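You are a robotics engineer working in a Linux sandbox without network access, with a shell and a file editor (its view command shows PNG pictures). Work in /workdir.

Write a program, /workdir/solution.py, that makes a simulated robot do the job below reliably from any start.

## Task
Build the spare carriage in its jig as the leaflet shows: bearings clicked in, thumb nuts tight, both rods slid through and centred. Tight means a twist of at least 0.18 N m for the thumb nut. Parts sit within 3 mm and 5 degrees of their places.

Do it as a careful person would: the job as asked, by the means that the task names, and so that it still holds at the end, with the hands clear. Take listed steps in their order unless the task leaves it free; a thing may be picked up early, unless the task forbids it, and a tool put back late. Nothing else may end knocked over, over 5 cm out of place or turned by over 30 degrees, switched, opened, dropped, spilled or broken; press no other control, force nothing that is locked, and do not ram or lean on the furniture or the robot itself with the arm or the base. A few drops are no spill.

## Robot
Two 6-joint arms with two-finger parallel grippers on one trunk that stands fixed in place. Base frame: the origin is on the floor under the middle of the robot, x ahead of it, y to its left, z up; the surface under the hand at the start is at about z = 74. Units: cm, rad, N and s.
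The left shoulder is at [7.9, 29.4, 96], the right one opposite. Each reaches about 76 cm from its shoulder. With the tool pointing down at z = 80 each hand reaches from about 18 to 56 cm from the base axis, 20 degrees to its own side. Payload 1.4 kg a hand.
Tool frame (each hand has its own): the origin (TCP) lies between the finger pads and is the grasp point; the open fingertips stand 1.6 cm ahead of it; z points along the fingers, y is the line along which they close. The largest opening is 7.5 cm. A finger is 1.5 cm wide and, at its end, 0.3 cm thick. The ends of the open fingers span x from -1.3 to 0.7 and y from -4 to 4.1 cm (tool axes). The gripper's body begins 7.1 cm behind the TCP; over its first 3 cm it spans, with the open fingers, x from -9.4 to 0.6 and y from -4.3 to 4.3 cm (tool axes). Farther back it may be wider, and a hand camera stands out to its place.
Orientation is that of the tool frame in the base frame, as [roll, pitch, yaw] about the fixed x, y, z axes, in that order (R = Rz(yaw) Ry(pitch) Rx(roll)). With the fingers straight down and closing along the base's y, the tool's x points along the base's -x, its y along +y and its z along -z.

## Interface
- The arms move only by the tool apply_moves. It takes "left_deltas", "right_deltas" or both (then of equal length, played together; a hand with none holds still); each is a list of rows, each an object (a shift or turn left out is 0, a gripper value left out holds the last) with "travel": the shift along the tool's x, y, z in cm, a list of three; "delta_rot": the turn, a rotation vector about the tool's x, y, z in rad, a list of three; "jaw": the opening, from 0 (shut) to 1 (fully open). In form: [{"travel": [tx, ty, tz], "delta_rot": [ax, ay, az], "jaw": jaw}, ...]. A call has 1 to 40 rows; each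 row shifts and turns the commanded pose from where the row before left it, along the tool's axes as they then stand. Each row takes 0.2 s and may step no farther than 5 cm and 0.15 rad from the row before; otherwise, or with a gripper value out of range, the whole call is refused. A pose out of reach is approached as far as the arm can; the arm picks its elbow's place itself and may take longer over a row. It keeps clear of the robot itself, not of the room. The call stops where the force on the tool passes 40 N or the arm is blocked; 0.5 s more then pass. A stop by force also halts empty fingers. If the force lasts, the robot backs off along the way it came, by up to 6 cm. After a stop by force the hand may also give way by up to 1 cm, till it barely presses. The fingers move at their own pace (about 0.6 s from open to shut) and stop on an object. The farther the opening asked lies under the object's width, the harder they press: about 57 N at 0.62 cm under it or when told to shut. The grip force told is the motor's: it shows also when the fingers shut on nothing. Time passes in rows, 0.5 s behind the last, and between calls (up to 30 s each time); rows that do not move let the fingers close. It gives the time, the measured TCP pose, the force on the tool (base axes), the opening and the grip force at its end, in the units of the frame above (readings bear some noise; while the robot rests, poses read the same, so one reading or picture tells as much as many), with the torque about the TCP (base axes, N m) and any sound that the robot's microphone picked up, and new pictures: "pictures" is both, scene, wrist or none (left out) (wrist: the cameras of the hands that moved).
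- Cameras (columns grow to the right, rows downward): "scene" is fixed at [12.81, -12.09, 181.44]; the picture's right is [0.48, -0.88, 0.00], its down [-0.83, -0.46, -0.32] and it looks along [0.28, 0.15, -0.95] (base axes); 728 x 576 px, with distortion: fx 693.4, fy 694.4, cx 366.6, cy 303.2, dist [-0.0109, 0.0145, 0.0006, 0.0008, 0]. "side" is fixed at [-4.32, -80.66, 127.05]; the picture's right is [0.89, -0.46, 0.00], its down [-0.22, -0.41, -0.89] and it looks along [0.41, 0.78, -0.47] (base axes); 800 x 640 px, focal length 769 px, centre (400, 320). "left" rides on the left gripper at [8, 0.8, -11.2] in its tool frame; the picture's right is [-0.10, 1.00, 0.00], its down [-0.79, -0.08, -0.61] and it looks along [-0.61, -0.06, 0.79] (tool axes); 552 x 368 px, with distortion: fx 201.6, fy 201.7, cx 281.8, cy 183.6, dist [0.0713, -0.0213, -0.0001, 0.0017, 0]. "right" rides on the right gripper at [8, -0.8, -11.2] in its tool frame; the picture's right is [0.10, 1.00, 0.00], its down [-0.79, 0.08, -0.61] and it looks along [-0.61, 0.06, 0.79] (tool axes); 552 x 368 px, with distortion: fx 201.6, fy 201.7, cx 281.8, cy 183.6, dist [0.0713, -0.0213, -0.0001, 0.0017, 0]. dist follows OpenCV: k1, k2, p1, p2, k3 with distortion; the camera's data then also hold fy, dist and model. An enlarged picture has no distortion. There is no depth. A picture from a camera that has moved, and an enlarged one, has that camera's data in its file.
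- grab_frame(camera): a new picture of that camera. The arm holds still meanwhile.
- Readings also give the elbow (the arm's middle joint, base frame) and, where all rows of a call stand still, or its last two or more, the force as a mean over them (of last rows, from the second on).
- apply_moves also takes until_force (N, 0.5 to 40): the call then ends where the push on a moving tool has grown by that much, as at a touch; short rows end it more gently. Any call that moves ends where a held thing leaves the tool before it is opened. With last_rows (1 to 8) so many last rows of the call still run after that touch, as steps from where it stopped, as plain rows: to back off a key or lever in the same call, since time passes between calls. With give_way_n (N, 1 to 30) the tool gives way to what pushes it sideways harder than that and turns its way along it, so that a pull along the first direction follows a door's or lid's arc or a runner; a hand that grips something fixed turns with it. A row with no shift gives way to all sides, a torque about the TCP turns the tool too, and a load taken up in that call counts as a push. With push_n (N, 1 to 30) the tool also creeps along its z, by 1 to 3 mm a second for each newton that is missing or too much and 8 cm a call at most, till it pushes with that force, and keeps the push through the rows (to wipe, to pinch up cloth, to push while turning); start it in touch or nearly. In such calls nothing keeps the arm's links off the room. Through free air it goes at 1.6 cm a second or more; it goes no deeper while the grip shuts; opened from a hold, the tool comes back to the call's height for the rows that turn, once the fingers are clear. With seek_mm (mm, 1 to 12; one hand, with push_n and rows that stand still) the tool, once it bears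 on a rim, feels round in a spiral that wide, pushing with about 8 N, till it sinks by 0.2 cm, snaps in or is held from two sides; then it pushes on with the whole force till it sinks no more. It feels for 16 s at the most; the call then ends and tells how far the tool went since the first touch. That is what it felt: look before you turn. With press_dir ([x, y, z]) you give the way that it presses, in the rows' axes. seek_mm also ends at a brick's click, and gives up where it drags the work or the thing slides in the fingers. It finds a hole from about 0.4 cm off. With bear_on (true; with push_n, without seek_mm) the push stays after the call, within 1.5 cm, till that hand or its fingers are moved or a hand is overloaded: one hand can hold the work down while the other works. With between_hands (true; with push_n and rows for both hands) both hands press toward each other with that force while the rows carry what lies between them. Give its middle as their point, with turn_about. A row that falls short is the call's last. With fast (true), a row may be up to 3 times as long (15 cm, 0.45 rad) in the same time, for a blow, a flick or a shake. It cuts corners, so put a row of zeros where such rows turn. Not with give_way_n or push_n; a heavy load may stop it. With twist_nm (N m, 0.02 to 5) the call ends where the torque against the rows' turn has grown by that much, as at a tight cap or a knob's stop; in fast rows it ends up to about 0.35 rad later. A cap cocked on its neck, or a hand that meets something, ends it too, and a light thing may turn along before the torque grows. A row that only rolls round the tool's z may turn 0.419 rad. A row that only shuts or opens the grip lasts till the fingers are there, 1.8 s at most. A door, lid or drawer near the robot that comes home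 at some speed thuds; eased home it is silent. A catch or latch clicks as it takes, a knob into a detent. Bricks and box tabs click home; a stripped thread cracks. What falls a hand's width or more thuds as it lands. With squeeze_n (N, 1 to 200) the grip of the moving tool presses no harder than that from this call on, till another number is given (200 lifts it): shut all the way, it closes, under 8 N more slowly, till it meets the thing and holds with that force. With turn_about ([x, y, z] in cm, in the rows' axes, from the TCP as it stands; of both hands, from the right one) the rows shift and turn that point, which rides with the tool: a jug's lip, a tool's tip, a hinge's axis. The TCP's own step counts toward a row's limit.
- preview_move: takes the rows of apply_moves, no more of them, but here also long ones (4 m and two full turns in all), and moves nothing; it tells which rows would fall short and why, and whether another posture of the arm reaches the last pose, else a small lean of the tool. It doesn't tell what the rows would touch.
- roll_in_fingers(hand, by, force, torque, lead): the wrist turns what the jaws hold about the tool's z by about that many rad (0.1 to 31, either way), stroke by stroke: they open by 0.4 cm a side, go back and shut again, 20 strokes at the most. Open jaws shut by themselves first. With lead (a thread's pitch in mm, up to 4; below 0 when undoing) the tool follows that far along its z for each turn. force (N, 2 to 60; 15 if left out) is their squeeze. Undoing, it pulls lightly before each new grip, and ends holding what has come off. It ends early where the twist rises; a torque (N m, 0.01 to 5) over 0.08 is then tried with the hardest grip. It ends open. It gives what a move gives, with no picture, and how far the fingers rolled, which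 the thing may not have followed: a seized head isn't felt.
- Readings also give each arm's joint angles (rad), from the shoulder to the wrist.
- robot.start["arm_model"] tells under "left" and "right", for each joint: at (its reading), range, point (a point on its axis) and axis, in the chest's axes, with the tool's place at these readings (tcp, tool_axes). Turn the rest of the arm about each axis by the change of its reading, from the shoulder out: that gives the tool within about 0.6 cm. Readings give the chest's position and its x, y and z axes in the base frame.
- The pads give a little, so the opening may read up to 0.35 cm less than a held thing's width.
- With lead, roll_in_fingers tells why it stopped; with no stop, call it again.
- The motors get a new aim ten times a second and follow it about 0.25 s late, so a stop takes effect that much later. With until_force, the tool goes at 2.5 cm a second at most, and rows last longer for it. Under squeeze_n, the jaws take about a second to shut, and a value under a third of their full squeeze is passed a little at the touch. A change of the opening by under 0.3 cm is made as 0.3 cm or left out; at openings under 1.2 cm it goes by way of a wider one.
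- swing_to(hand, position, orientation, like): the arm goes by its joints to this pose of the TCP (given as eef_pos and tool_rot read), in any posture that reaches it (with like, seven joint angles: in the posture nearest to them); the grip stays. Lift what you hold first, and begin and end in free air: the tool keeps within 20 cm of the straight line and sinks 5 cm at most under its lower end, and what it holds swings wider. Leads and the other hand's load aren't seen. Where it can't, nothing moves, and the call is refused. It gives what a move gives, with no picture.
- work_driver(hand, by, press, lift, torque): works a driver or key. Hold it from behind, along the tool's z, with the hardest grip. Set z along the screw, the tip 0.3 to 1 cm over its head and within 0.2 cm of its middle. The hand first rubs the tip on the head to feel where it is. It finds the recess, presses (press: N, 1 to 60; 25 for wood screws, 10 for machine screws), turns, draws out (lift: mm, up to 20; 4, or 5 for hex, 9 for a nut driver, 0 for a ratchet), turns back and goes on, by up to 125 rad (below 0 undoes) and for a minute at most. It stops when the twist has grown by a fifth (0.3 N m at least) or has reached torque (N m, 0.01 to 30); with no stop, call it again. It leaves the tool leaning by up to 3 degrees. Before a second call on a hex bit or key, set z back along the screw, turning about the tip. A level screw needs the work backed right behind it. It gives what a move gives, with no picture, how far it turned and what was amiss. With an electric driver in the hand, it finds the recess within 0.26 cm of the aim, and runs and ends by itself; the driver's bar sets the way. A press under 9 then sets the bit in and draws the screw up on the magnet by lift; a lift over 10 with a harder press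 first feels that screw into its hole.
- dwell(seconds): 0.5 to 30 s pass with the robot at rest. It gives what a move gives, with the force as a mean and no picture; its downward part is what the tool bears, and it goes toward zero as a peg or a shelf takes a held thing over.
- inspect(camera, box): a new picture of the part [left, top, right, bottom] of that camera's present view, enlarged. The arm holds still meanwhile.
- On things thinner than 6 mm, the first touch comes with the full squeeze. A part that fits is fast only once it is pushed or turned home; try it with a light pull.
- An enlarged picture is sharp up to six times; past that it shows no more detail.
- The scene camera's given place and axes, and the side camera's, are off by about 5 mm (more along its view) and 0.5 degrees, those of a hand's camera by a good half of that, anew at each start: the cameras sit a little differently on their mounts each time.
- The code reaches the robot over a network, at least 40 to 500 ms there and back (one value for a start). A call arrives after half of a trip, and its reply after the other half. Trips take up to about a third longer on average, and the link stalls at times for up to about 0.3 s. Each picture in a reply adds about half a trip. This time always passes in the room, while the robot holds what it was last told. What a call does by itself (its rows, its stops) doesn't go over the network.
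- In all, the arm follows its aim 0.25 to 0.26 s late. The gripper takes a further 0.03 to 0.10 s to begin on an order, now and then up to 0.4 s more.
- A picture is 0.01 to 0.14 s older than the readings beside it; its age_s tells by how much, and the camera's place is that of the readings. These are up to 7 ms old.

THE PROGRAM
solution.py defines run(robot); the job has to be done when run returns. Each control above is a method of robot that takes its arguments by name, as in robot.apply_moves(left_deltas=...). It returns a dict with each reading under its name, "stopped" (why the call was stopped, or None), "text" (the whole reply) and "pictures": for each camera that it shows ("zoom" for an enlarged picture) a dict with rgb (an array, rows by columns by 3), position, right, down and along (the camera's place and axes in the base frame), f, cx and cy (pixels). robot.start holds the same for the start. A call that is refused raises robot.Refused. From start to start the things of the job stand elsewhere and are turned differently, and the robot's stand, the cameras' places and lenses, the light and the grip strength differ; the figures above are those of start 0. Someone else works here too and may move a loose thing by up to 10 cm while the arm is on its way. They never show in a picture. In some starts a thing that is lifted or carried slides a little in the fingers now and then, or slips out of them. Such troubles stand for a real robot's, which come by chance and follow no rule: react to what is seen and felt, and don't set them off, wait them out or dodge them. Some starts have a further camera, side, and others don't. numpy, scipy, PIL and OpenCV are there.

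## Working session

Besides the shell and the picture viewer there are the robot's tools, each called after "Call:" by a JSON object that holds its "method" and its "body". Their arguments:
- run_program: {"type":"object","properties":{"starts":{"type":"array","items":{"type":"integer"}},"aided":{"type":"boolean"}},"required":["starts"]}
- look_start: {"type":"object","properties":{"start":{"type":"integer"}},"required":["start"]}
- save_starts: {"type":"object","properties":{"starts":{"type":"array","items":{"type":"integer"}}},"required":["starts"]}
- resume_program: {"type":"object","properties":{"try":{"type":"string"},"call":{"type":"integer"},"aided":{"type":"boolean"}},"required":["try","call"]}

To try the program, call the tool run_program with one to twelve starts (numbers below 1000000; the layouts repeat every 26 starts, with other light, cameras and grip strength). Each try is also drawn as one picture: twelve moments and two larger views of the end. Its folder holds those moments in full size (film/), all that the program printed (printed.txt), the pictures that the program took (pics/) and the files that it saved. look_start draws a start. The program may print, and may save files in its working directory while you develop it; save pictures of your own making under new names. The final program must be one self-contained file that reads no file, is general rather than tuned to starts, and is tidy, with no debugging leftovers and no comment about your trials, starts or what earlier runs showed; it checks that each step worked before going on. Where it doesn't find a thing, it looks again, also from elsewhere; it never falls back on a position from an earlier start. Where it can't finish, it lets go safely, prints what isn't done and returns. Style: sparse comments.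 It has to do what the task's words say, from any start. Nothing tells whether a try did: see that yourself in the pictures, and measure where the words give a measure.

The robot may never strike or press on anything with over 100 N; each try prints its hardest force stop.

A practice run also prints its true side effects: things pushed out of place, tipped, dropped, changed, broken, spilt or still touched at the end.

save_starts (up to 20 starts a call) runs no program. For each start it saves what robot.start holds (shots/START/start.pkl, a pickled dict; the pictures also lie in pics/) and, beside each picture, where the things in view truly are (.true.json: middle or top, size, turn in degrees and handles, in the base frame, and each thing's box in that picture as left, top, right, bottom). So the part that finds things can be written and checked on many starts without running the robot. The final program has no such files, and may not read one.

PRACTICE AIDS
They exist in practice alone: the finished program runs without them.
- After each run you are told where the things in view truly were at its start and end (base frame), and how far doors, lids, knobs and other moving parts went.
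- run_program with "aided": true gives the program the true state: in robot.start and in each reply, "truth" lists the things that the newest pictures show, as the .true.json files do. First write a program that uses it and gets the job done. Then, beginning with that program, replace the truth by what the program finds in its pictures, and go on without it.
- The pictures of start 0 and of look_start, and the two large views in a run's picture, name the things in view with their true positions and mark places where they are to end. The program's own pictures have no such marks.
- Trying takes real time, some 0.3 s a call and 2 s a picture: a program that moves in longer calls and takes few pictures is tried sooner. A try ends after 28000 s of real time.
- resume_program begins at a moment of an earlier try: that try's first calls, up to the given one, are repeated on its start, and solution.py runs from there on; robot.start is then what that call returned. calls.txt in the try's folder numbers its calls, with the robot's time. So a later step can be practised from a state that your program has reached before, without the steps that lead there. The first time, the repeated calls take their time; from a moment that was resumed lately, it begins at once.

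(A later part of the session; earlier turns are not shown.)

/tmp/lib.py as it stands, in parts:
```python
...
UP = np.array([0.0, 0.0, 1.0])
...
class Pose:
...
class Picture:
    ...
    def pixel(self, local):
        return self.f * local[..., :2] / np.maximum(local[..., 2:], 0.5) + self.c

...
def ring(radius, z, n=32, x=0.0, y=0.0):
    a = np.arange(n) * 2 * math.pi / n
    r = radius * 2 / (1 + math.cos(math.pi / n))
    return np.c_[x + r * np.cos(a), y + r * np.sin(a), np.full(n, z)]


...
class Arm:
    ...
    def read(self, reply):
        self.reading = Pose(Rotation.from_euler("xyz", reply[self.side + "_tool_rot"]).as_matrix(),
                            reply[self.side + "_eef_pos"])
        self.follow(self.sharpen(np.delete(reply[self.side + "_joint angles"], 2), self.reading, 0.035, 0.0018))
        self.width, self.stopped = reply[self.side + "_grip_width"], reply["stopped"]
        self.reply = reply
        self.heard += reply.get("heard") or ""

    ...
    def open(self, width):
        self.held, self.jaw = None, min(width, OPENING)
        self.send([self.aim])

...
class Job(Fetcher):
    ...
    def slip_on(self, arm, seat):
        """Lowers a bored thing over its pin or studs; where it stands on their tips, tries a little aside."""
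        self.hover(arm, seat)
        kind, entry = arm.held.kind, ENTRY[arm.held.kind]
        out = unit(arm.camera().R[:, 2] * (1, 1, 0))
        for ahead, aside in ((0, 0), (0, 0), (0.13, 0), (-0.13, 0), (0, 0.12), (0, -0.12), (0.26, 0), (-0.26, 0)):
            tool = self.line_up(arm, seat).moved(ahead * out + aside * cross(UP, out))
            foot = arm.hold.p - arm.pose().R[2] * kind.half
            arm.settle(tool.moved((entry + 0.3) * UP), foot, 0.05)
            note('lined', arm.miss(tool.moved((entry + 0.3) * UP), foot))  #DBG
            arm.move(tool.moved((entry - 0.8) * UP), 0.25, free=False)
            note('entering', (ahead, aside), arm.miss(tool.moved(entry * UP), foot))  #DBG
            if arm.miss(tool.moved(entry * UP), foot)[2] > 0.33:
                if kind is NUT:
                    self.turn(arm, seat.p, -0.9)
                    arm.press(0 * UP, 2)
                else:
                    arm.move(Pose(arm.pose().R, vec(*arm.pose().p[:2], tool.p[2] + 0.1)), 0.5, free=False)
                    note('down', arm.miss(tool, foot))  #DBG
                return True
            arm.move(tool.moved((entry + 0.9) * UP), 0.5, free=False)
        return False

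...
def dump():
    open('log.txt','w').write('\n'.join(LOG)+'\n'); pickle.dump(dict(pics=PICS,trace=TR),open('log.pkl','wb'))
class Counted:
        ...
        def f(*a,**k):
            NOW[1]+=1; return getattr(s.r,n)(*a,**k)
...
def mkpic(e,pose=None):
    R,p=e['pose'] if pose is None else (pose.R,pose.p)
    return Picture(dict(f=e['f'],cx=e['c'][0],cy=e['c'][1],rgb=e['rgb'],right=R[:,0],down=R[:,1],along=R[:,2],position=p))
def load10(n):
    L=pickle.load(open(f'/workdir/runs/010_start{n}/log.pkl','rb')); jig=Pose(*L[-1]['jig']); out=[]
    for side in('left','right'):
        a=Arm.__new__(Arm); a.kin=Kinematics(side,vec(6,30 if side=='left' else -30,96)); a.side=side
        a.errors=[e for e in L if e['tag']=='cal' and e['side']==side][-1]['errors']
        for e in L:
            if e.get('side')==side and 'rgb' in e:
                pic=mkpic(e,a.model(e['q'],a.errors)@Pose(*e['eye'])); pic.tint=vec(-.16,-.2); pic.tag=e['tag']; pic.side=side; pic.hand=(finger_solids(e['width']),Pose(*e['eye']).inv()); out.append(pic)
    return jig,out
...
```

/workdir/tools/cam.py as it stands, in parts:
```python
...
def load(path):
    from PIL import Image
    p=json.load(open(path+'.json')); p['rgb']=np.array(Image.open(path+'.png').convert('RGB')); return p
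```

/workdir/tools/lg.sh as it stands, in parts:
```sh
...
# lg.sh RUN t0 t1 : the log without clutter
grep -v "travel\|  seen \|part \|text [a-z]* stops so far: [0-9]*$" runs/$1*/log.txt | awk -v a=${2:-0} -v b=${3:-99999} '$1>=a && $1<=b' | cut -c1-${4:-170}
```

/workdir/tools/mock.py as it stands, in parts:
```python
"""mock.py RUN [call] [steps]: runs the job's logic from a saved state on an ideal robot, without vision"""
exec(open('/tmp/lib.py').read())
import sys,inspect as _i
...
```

View /tmp/o.png

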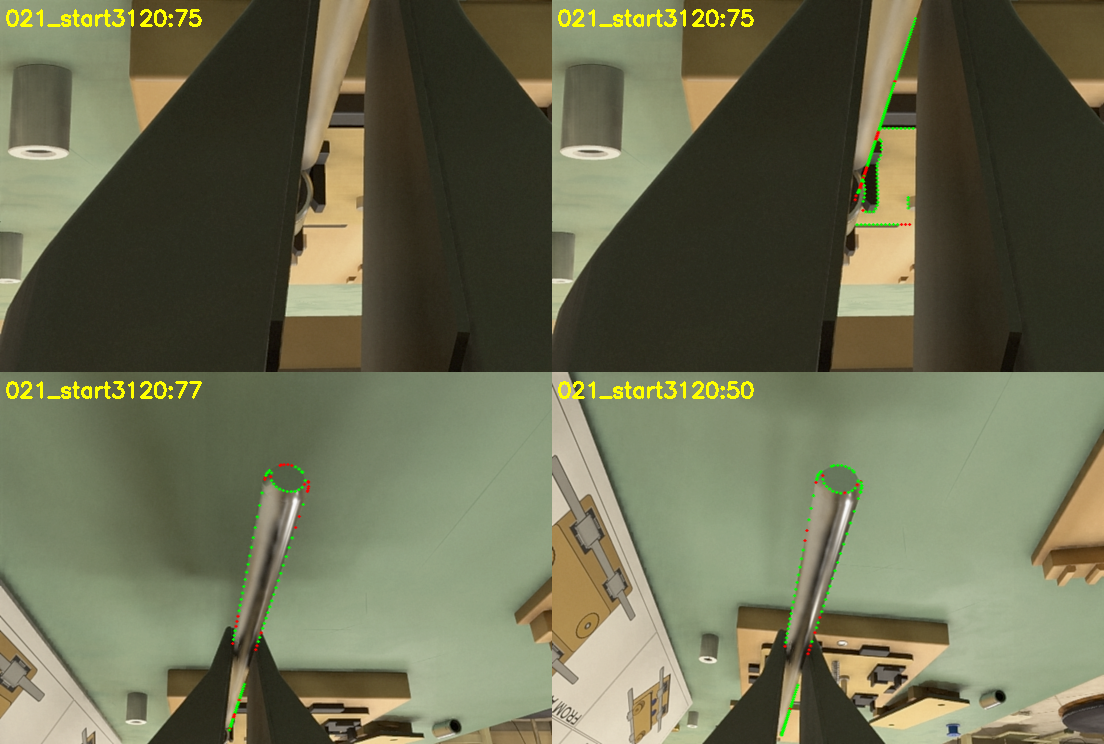

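```bash
cd /workdir; cat > /tmp/tips.py <<'P'
exec(open('/tmp/lib.py').read())
import glob,re
from PIL import Image
DATA=[]
for d in sorted(glob.glob('/workdir/runs/021_*')):
    L=pickle.load(open(d+'/log.pkl','rb'))['pics']; log=open(d+'/log.txt').read().split('\n')
    ent=[(float(l.split()[0]),l) for l in log if ' entering ' in l]
    rods=[];cur=[]
    for i,e in enumerate(L):
        if e['held']=='rod' : cur.append((i,e))
        elif cur: rods.append(cur);cur=[]
    if cur: rods.append(cur)
    for r in rods:
        cl=[(i,e) for i,e in r if any(f['tag']=='reg' for f in e['fits']) and any(f['tag']=='held' for f in e['fits'])]
        if cl:
            es=[(t,l) for t,l in ent if r[0][1]['t']<t<r[-1][1]['t']+30]
            DATA.append((d[-4:],r,cl,es))
pickle.dump(DATA,open('/tmp/rods.pkl','wb'))
rows=[]
for name,r,cl,es in DATA:
    ims=[]
    for i,e in (cl[0],cl[-1]):
        pic=mkpic(e); f=[f for f in e['fits'] if f['tag']=='held'][0]; P=Pose(*f['pose'])
        c=pic.pixel(P(10*UP)); im=cv2.warpAffine(e['rgb'],np.float32([[1.6,0,65-1.6*c[0]],[0,1.6,120-1.6*c[1]]]),(130,200))
        for u in pic.pixel(P(ring(0.36,10,10))): cv2.circle(im,(int(65+1.6*(u[0]-c[0])),int(120+1.6*(u[1]-c[1]))),1,(255,0,0),-1)
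        cv2.putText(im,name+':'+str(i),(2,14),0,0.45,(255,255,0),1); ims.append(im)
    rows.append(np.hstack(ims)); print(name,cl[0][0],cl[-1][0],len(es),es[-1][1][12:] if es else '')
while len(rows)%5: rows.append(rows[0]*0)
Image.fromarray(np.vstack([np.hstack(rows[i:i+5]) for i in range(0,len(rows),5)])).save('/tmp/o.png')
P
python /tmp/tips.py
```

```text
3120 51 78 9 entering (0.45, 0) [-0.19  0.25 -0.62]
3120 117 120 1 entering (0, 0) [-0.01  0.01  0.05]
3121 49 64 5 entering (0.3, 0) [0.12 0.08 0.06]
3121 102 108 2 entering (0, 0) [-0.05  0.17 -0.19]
3122 49 52 1 entering (0, 0) [0.05 0.03 0.02]
3122 103 106 1 entering (0, 0) [ 0.09  0.5  -0.02]
3126 52 100 14 entering (0.45, 0) [-0.23  0.19 -0.38]
3126 203 209 2 entering (0, 0) [-0.    0.   -0.07]
3129 73 79 2 entering (0, 0) [-0.07  0.21  0.03]
3130 101 137 9 entering (0, 0) [-0.57  0.35 -0.05]
3136 49 76 9 entering (0.45, 0) [ 0.1  -0.16 -0.22]
3136 159 189 10 entering (-0.45, 0) [-0.51 -0.94  0.52]
3136 241 247 2 entering (0, 0) [-0.02 -0.58  0.09]
3144 49 52 1 entering (0, 0) [0.11 0.05 0.08]
3144 92 95 1 entering (0, 0) [-0.02  0.03  0.01]
```

View /tmp/o.png

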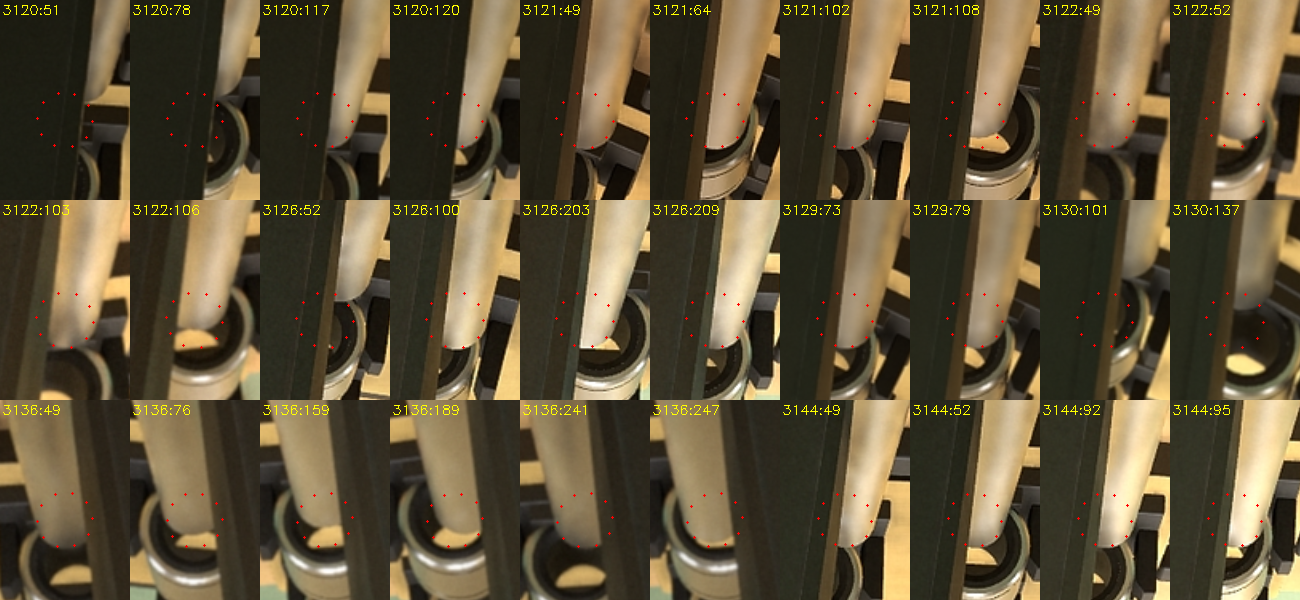

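```bash
cd /workdir; ls; wc src/*.py; cat mk.sh; cat src/a_geom.py src/b_vision.py
```

```text
exp
mk.sh
pics
runs
shots
solution.py
src
start0
tools
   163    775   5409 src/a_geom.py
   295   1897  14407 src/b_vision.py
   104    789   5412 src/c_models.py
   283   1803  14623 src/d_arm.py
   341   2227  17193 src/e_find.py
   164    997   7362 src/f_plan.py
   351   2413  19253 src/g_bench.py
   316   1985  16332 src/h_fetch.py
   410   2372  20996 src/i_job.py
  2427  15258 120987 total
#!/bin/bash
# mk.sh [run-folder call] [extra.py]
cd /workdir; cat src/*.py exp/dbg0.py tools/refine.py tools/dbg.py tools/load.py > /tmp/lib.py
cat src/*.py exp/dbg0.py > solution.py
if [ -d "$1" ]; then python - "$1" "$2" >> solution.py <<'P'
import sys,pickle,base64,zlib
S=pickle.load(open(sys.argv[1]+'/states.pkl','rb')); c=int(sys.argv[2])
print('import base64,zlib\nRESUME=(%d,pickle.loads(zlib.decompress(base64.b64decode(%r))))'%(c,base64.b64encode(zlib.compress(pickle.dumps(S[c])))))
P
shift; shift; fi
for f in "$@"; do cat $f >> solution.py; done
import contextlib
import copy
import functools
import itertools
import math

import cv2
import numpy as np
from scipy import ndimage, spatial
from scipy.spatial.transform import Rotation

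# ---------------------------------------------------------------- geometry

RAD = math.pi / 180
UP = np.array([0.0, 0.0, 1.0])
TABLE = 74.0


def vec(*a):
    return np.array(a, float)


def norm(v):
    return float(np.linalg.norm(v))


def unit(v):
    return np.asarray(v, float) / max(norm(v), 1e-12)


def cross(a, b):
    return vec(a[1] * b[2] - a[2] * b[1], a[2] * b[0] - a[0] * b[2], a[0] * b[1] - a[1] * b[0])


def ramp(x, low, high):
    return np.clip((x - low) / (high - low), 0, 1)


def rot(v):
    return cv2.Rodrigues(np.asarray(v, float).reshape(3, 1))[0]


def rotvec(R):
    return Rotation.from_matrix(R).as_rotvec()


def wrap(a, period=2 * math.pi):
    return (a + period / 2) % period - period / 2


def level(angle):
    return vec(math.cos(angle), math.sin(angle), 0)


def swing(a, b):
    """The shortest turn from direction a to direction b."""
    return unit(cross(a, b)) * math.atan2(norm(cross(a, b)), a @ b)


def about(axis):
    """Axes whose z is this direction."""
    x = unit(cross(axis, UP)) if abs(axis[2]) < 0.999 else unit(cross(vec(0, 1, 0), axis))
    return np.stack([x, cross(axis, x), axis], 1)


class Pose:
    def __init__(self, R=None, p=None):
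        self.R = np.eye(3) if R is None else np.array(R, float)
        self.p = np.zeros(3) if p is None else np.array(p, float)

    def __matmul__(self, other):
        R = self.R @ other.R
        return Pose(1.5 * R - 0.5 * R @ R.T @ R, self.R @ other.p + self.p)

    def __call__(self, points):
        return np.asarray(points, float) @ self.R.T + self.p

    def inv(self):
        return Pose(self.R.T, -self.R.T @ self.p)

    def moved(self, shift):
        return Pose(self.R, self.p + shift)

    def turned(self, v, about=None):
        about = self.p if about is None else about
        Q = rot(v)
        return Pose(Q @ self.R, about + Q @ (self.p - about))

    def toward(self, other, t):
        return Pose(self.R @ rot(t * rotvec(self.R.T @ other.R)), self.p + t * (other.p - self.p))

    def gap(self, other):
        return norm(other.p - self.p), norm(rotvec(self.R.T @ other.R))


def tool_axes(yaw, tilt, roll=0.0):
    """Fingers down, leaning toward the heading `yaw` by `tilt`, the camera on the other side."""
    down = np.diag([-1.0, 1.0, -1.0])
    return rot([0, 0, yaw]) @ rot([0, -tilt, 0]) @ down @ rot([0, 0, roll])


# ---------------------------------------------------------------- arm kinematics

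SHOULDER, UPPER, FORE, WRIST, ELBOW_SET = 2.0, 26.4, 25.225, 7.4, 0.24
FLANGE = vec(4.4, 0, 16.63)
LIMITS = np.array([[-2.583, 3.019], [-1.535, 2.059], [0.035, 3.054],
                   [-1.535, 1.535], [0.035, 3.106], [-2.059, 2.059]])
MIRROR = np.diag([1.0, -1.0, 1.0])


class Kinematics:
    """Closed-form model of one arm; the left is the mirror image of the right."""

    def __init__(self, side, base):
        self.M = MIRROR if side == "left" else np.eye(3)
        self.base = np.array(base, float)

    def chain(self, q):
        out, side = level(q[0]), level(q[0] + math.pi / 2)
        along = lambda a: math.sin(a) * out + math.cos(a) * UP
        a3 = q[1] + q[2] + q[3]
        shoulder = SHOULDER * out
        elbow = shoulder + UPPER * along(q[1])
        wrist = elbow + FORE * along(q[1] + q[2] - ELBOW_SET)
        centre = wrist + WRIST * along(a3)
        z = math.sin(q[4]) * along(a3) + math.cos(q[4]) * side
        w = along(a3 + math.pi / 2)
        x = math.cos(q[5]) * w + math.sin(q[5]) * cross(z, w)
        R = np.stack([x, cross(z, x), z], 1)
        points = np.array([0 * out, shoulder, elbow, wrist, centre, centre]) @ self.M + self.base
        axes = np.array([UP, side, side, side, w, z]) @ self.M * self.M[1, 1]
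        return Pose(self.M @ R @ self.M, self.M @ (centre + R @ FLANGE) + self.base), points, axes

    def forward(self, q):
        return self.chain(q)[0]

    def jacobian(self, q):
        pose, points, axes = self.chain(q)
        return np.vstack([np.cross(axes, pose.p - points).T, axes.T])

    def inverse(self, pose):
        """Joint angles, and the reach to spare in cm (below zero: out of reach)."""
        R = self.M @ pose.R @ self.M
        centre = self.M @ (pose.p - self.base) - R @ FLANGE
        q0 = math.atan2(centre[1], centre[0])
        out, side = level(q0), level(q0 + math.pi / 2)
        x, z = R[:, 0], R[:, 2]
        a3 = math.atan2(z @ out, z[2]) % (2 * math.pi)
        r = centre @ out - WRIST * math.sin(a3) - SHOULDER
        h = centre[2] - WRIST * math.cos(a3)
        d = math.hypot(r, h)
        bend = math.acos(max(-1, min(1, (d * d - UPPER ** 2 - FORE ** 2) / (2 * UPPER * FORE))))
        q1 = math.atan2(r, h) - math.atan2(FORE * math.sin(bend), UPPER + FORE * math.cos(bend))
        q2 = bend + ELBOW_SET
        w = math.cos(a3) * out - math.sin(a3) * UP
        q = vec(q0, q1, q2, a3 - q1 - q2, math.acos(max(-1, min(1, z @ side))),
                math.atan2(-R[:, 1] @ w, x @ w))
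        return q, UPPER + FORE - d

    def spare(self, pose):
        """Room to the nearest limit: cm of reach, or tenths of a radian of a joint."""
        q, reach = self.inverse(pose)
        return min(reach, 10 * float(np.min(np.minimum(q - LIMITS[:, 0], LIMITS[:, 1] - q))))


# ---------------------------------------------------------------- pictures and model fitting

ANY, DARK, GOLD, WOOD, STEEL, BLUE, WHITE, BRASS, SKIP = range(9)
TINT = {DARK: (40, 38, 40), GOLD: (200, 160, 80), WOOD: (200, 150, 95), BLUE: (25, 55, 130),
        WHITE: (200, 195, 180), BRASS: (170, 120, 30), ANY: (130, 150, 115)}


def contrast_table():
    """For two materials, the colour change expected across their border (zero: any change)."""
    table = np.zeros((9, 9, 3), np.float32)
    for a in TINT:
        for b in TINT:
            if a != b and (DARK in (a, b) or not {a, b} & {BRASS, WHITE}):
                table[a, b] = unit(vec(*TINT[b]) - vec(*TINT[a]))
    return table


CONTRAST = contrast_table()


class Picture:
    """An undistorted picture; pose is the camera's (x right, y down, z along the view)."""

    def __init__(self, data):
        self.f, self.c = float(data["f"]), vec(data["cx"], data["cy"])
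        rgb = data["rgb"]
        self.h, self.w = rgb.shape[:2]
        if "dist" in data:
            K = np.array([[self.f, 0, self.c[0]], [0, data["fy"], self.c[1]], [0, 0, 1]])
            rgb = cv2.undistort(rgb, K, np.asarray(data["dist"], float), None,
                                np.array([[self.f, 0, self.c[0]], [0, self.f, self.c[1]], [0, 0, 1]]))
        self.rgb = rgb.astype(np.float32)
        u, _, v = np.linalg.svd(np.array([data["right"], data["down"], data["along"]], float).T)
        self.pose = Pose(u @ v, data["position"])
        self.blurred = {}

    def smooth(self, sigma):
        if sigma not in self.blurred:
            self.blurred[sigma] = cv2.GaussianBlur(self.rgb, (0, 0), sigma)
        return self.blurred[sigma]

    def pixel(self, local):
        return self.f * local[..., :2] / np.maximum(local[..., 2:], 0.5) + self.c

    def project(self, points):
        return self.pixel(self.pose.inv()(points))

    def rays(self, uv):
        n = (np.asarray(uv, float) - self.c) / self.f
        return np.concatenate([n, np.ones_like(n[..., :1])], -1)

    def on_level(self, uv, z):
        d = self.rays(uv) @ self.pose.R.T
        return self.pose.p + d * ((z - self.pose.p[2]) / np.minimum(d[..., 2:], -1e-3))

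    def inside(self, uv, margin=0):
        return np.all((uv >= margin) & (uv <= vec(self.w, self.h) - 1 - margin), -1)


def sample(image, uv):
    uv = np.asarray(uv, np.float32)
    flat = uv.reshape(len(uv), -1, 2)
    out = cv2.remap(image, flat[..., 0], flat[..., 1], cv2.INTER_LINEAR, borderMode=cv2.BORDER_REPLICATE)
    return out.reshape(uv.shape[:-1] + image.shape[2:])


class Solid:
    """A convex solid between two rings of corners."""

    def __init__(self, low, high, side, cap=None, creased=False):
        n = len(low)
        self.corners = np.vstack([low, high]).astype(float)
        self.creased = creased
        c, i = self.corners, np.arange(n)
        j = (i + 1) % n
        cap_normal = lambda r: np.cross(r - r.mean(0), np.roll(r, -1, 0) - r.mean(0)).sum(0)
        normals = np.vstack([np.cross(c[j + n] - c[i], c[i + n] - c[j]), cap_normal(c[:n]), cap_normal(c[n:])])
        normals /= np.linalg.norm(normals, axis=1)[:, None]
        middles = np.vstack([(c[i] + c[j] + c[i + n] + c[j + n]) / 4, c[:n].mean(0), c[n:].mean(0)])
        normals *= np.sign(np.sum(normals * (middles - c.mean(0)), 1))[:, None]
        self.normals, self.offsets = normals, np.sum(normals * middles, 1)
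        self.material = np.array([side] * n + [side if cap is None else cap] * 2)
        self.edges = np.vstack([np.c_[i, j, i, i * 0 + n], np.c_[i + n, j + n, i, i * 0 + n + 1],
                                np.c_[j, j + n, i, j]])

    def placed(self, pose):
        other = copy.copy(self)
        other.corners, other.normals = pose(self.corners), self.normals @ pose.R.T
        other.offsets = self.offsets + other.normals @ pose.p
        return other

    def hit(self, eye, rays):
        slope = rays @ self.normals.T
        t = (self.offsets - self.normals @ eye) / np.where(np.abs(slope) < 1e-9, 1e-9, slope)
        enter = np.where(slope < 0, t, -np.inf)
        face = enter.argmax(1)
        near = enter[np.arange(len(rays)), face]
        far = np.where(slope >= 0, t, np.inf).min(1)
        return np.where((near < far) & (near > 0), near, np.inf), self.material[face]


def prism(outline, z0, z1, side, cap=None, **kw):
    outline = np.asarray(outline, float)
    return Solid(np.c_[outline, np.full(len(outline), z0)], np.c_[outline, np.full(len(outline), z1)], side, cap, **kw)


def oblong(x, y, hx, hy, radius=0.0):
    signs = ((1, 1), (-1, 1), (-1, -1), (1, -1))
    steps = np.linspace(0, math.pi / 2, 4) if radius else [0]
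    return np.array([(x + sx * (hx - radius) + radius * math.cos(a + k * math.pi / 2),
                      y + sy * (hy - radius) + radius * math.sin(a + k * math.pi / 2))
                     for k, (sx, sy) in enumerate(signs) for a in steps])


def ring(radius, z, n=32, x=0.0, y=0.0):
    a = np.arange(n) * 2 * math.pi / n
    r = radius * 2 / (1 + math.cos(math.pi / n))
    return np.c_[x + r * np.cos(a), y + r * np.sin(a), np.full(n, z)]


def cylinder(radius, z0, z1, side, cap=None, n=32, x=0.0, y=0.0, top=None, **kw):
    return Solid(ring(radius, z0, n, x, y), ring(top or radius, z1, n, x, y), side, cap, **kw)


def cast(pic, scene, uv):
    """Depth and material seen at these pixels; scene lists (solids, pose in the camera's axes)."""
    depth, material = np.full(len(uv), np.inf), np.full(len(uv), ANY)
    rays = pic.rays(uv)
    for solids, pose in scene:
        eye = pose.inv().p
        for s in solids:
            local = pose(s.corners)
            if local[:, 2].max() < 0.5:
                continue
            px = pic.pixel(local)
            lo, hi = px.min(0), px.max(0)
            near = np.flatnonzero((uv[:, 0] >= lo[0]) & (uv[:, 0] <= hi[0]) & (uv[:, 1] >= lo[1]) & (uv[:, 1] <= hi[1]))
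            if len(near):
                t, m = s.hit(eye, rays[near] @ pose.R)
                nearer = t < depth[near]
                depth[near[nearer]], material[near[nearer]] = t[nearer], m[nearer]
    return depth, material


class Outline:
    """Points on the borders of a body that a picture should show."""

    def __init__(self, pic, solids, pose, others=(), spacing=4.0, clear=2.5, margin=3):
        eye = pose.inv().p
        a, b, inward, crease = [], [], [], []
        for s in solids:
            front = s.normals @ eye > s.offsets
            v0, v1, f0, f1 = s.edges.T
            rim = front[f0] != front[f1]
            fold = front[f0] & front[f1] & (f1 >= len(s.normals) - 2)
            fold &= (s.material[f0] != s.material[f1]) | s.creased
            keep = (rim | fold) & (s.material[0] != SKIP)
            a.append(s.corners[v0[keep]])
            b.append(s.corners[v1[keep]])
            inward.append(np.tile(s.corners.mean(0), (keep.sum(), 1)))
            crease.append(np.full(keep.sum(), s.creased))
        a, b, inward, crease = map(np.concatenate, (a, b, inward, crease))
        pa, pb = pic.pixel(pose(a)), pic.pixel(pose(b))
        length = np.minimum(np.linalg.norm(pb - pa, axis=1), 2000)
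        start = np.r_[0, np.cumsum(length)]
        s = np.arange(spacing / 2, start[-1], spacing)
        e = np.searchsorted(start, s, "right") - 1
        points = a[e] + (b - a)[e] * ((s - start[e]) / length[e])[:, None]
        local = pose(points)
        uv = pic.pixel(local)
        ok = pic.inside(uv, margin) & (local[:, 2] > 2)
        e, points, local, uv = e[ok], points[ok], local[ok], uv[ok]
        t = pic.pixel(local + 1e-3 * (b - a)[e] @ pose.R.T) - uv
        n = np.c_[t[:, 1], -t[:, 0]] / np.maximum(np.linalg.norm(t, axis=1), 1e-12)[:, None]
        n *= np.where(np.sum(n * (pic.pixel(pose(inward[e])) - uv), 1) > 0, -1, 1)[:, None]
        offsets = vec(-clear, -0.3, 0.3, clear)
        depth, m = cast(pic, [(solids, pose), *others], (uv + offsets[:, None, None] * n).reshape(-1, 2))
        depth, m = depth.reshape(4, -1), m.reshape(4, -1)
        slack = 0.2 + 4 * local[:, 2] / pic.f
        ok = (np.minimum(depth[1], depth[2]) > local[:, 2] - slack) & (np.minimum(depth[1], depth[2]) < local[:, 2] + 1)
        ok &= (m[1] != m[2]) | crease[e]
        ok &= (m[0] == m[1]) & (m[2] == m[3]) & (m[1] != SKIP) & (m[2] != SKIP)
        ok &= ~(np.isin(m[1], (GOLD, WOOD)) & np.isin(m[2], (GOLD, WOOD)))
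        self.pic, self.points, self.normals = pic, points[ok], n[ok]
        self.inner, self.outer = m[1][ok], m[2][ok]

    def keep(self, mask):
        self.points, self.normals, self.inner, self.outer = (
            x[mask] for x in (self.points, self.normals, self.inner, self.outer))
        return self

    def response(self, uv, steps, sigma):
        """Strength of the expected kind of edge at steps along the normals."""
        image, n = self.pic.smooth(sigma), self.normals[:, None]
        at = uv[:, None] + steps[None, :, None] * n
        slope = (sample(image, at + sigma * n) - sample(image, at - sigma * n))
        expected = CONTRAST[self.inner, self.outer]
        size = np.linalg.norm(slope, axis=2)
        along = np.einsum("nsc,nc->ns", slope, expected)
        return np.where(expected.any(1)[:, None], np.maximum(along, 0), size) * self.pic.inside(at, 1)

    def search(self, pose, reach):
        """The nearest strong edge along each normal, and how far it is to be trusted."""
        uv = self.pic.pixel(pose(self.points))
        step = max(0.5, reach / 12)
        steps = np.arange(-reach - step, reach + 1.5 * step, step)
        r = self.response(uv, steps, 1.0 if reach < 8 else 1.8)
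        peak = (r[:, 1:-1] >= r[:, :-2]) & (r[:, 1:-1] > r[:, 2:])
        merit = np.sqrt(r[:, 1:-1]) * peak * np.exp(-0.5 * (steps[1:-1] / reach) ** 2)
        k, i = merit.argmax(1) + 1, np.arange(len(uv))
        left, mid, right = r[i, k - 1], r[i, k], r[i, k + 1]
        shift = steps[k] + step * np.clip(0.5 * (right - left) / np.maximum(2 * mid - left - right, 1e-6), -1, 1)
        trust = np.clip((mid - 4) / 20, 0, 1) * (merit.max(1) > 0)
        return uv + shift[:, None] * self.normals, trust


def stiffness(shift, turn, axes=np.eye(3)):
    """Information matrix of a pose from its spreads (cm, rad) along the columns of axes."""
    W = np.zeros((6, 6))
    W[:3, :3] = axes @ np.diag(np.ones(3) / np.square(shift)) @ axes.T
    W[3:, 3:] = axes @ np.diag(np.ones(3) / np.square(turn)) @ axes.T
    return W


class Fit:
    """Fits a body's pose (camera axes) to the edges in pictures taken from one place."""

    def __init__(self, pics, solids, pose, firmness, others=(), reaches=(10, 5, 2.5), prior=None,
                 choose=None, spacing=4.0):
        prior = prior or pose
        self.pose, self.support, self.count, self.information = pose, 0.0, 0, firmness
        for reach in reaches:
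            self.outlines = [Outline(p, solids, self.pose, others, spacing) for p in pics]
            self.outlines = [o for o in (o.keep(choose(o)) if choose else o for o in self.outlines) if len(o.points)]
            if not self.outlines:
                self.support, self.count = 0.0, 0
                return
            for _ in range(2):
                self.settle([o.search(self.pose, reach) for o in self.outlines], reach, prior, firmness)

    def settle(self, found, reach, prior, firmness):
        trust = np.concatenate([t for _, t in found])
        self.count = len(trust)
        for scale in np.geomspace(reach, max(1.0, reach / 2.5), 4):
            rows, misses = [], []
            for o, (target, _) in zip(self.outlines, found):
                X = self.pose(o.points)
                g = o.pic.f / X[:, 2:] * np.c_[o.normals, -np.sum(o.normals * X[:, :2], 1) / X[:, 2]]
                rows.append(np.c_[g, np.cross(X - self.pose.p, g)])
                misses.append(np.sum((target - o.pic.pixel(X)) * o.normals, 1))
            J, self.miss = np.vstack(rows), np.concatenate(misses)
            self.weight = trust / (1 + (self.miss / scale) ** 2) ** 2
            w = self.weight / (0.25 * scale ** 2 * (1 + self.count / 40))
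            self.information = J.T @ (J * w[:, None]) + firmness
            pull = np.r_[prior.p - self.pose.p, rotvec(prior.R @ self.pose.R.T)]
            d = np.linalg.solve(self.information, J.T @ (w * self.miss) + firmness @ pull)
            self.pose = Pose(rot(d[3:]) @ self.pose.R, self.pose.p + d[:3])
        self.good = (np.abs(self.miss) < 1.3) & (trust > 0.2)
        self.support = float(self.good.mean())


def slide(pic, solids, pose, others, span, choose=None, turns=(0.0,)):
    """Coarse search: turns the camera, by up to span pixels, till the body's outline lies on edges."""
    k = max(1, int(round(span / 24)))
    image = cv2.resize(pic.smooth(0.8 * k), None, fx=1 / k, fy=1 / k, interpolation=cv2.INTER_AREA)
    gx, gy = (cv2.Sobel(image, cv2.CV_32F, dx, 1 - dx, scale=0.25) for dx in (1, 0))
    m = int(span / k) + 1
    pad = lambda g: np.pad(g, ((3 * m, 3 * m), (3 * m, 3 * m), (0, 0)))
    gx, gy = pad(gx), pad(gy)
    o = Outline(pic, solids, pose, others, 5.0, clear=1.0, margin=-span)
    o.keep(choose(o) if choose else np.ones(len(o.points), bool))
    if len(o.points) < 8:
        return pose
    o.keep(np.linspace(0, len(o.points) - 1, min(len(o.points), 220)).astype(int))
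    expected = CONTRAST[o.inner, o.outer].astype(float)
    best, middle = (-1.0, pose), unit(pose(o.points).mean(0))
    d = np.arange(-m, m + 1)
    nearness = np.exp(-0.25 * (d[:, None] ** 2 + d ** 2) / m ** 2)
    for turn in turns:
        turned = pose.turned(turn * middle, np.zeros(3))
        at = np.round((pic.pixel(turned(o.points)) + 0.5) / k - 0.5).astype(int) + 3 * m
        at = np.clip(at, m, np.array(gx.shape[1::-1]) - m - 1)
        total = np.zeros((2 * m + 1, 2 * m + 1))
        for (u, v), n, e in zip(at, o.normals, expected):
            window = np.s_[v - m:v + m + 1, u - m:u + m + 1]
            g = n[0] * gx[window] + n[1] * gy[window]
            total += np.minimum(np.maximum(g @ e, 0) if e.any() else np.linalg.norm(g, axis=2), 40)
        total = cv2.GaussianBlur(total, (0, 0), 0.8) * nearness
        v, u = np.unravel_index(total.argmax(), total.shape)
        if total[v, u] > best[0]:
            aim = unit(pic.rays(pic.pixel(middle * 10) + k * vec(u - m, v - m)))
            best = total[v, u], turned.turned(np.cross(middle, aim), np.zeros(3))
    return best[1]
```

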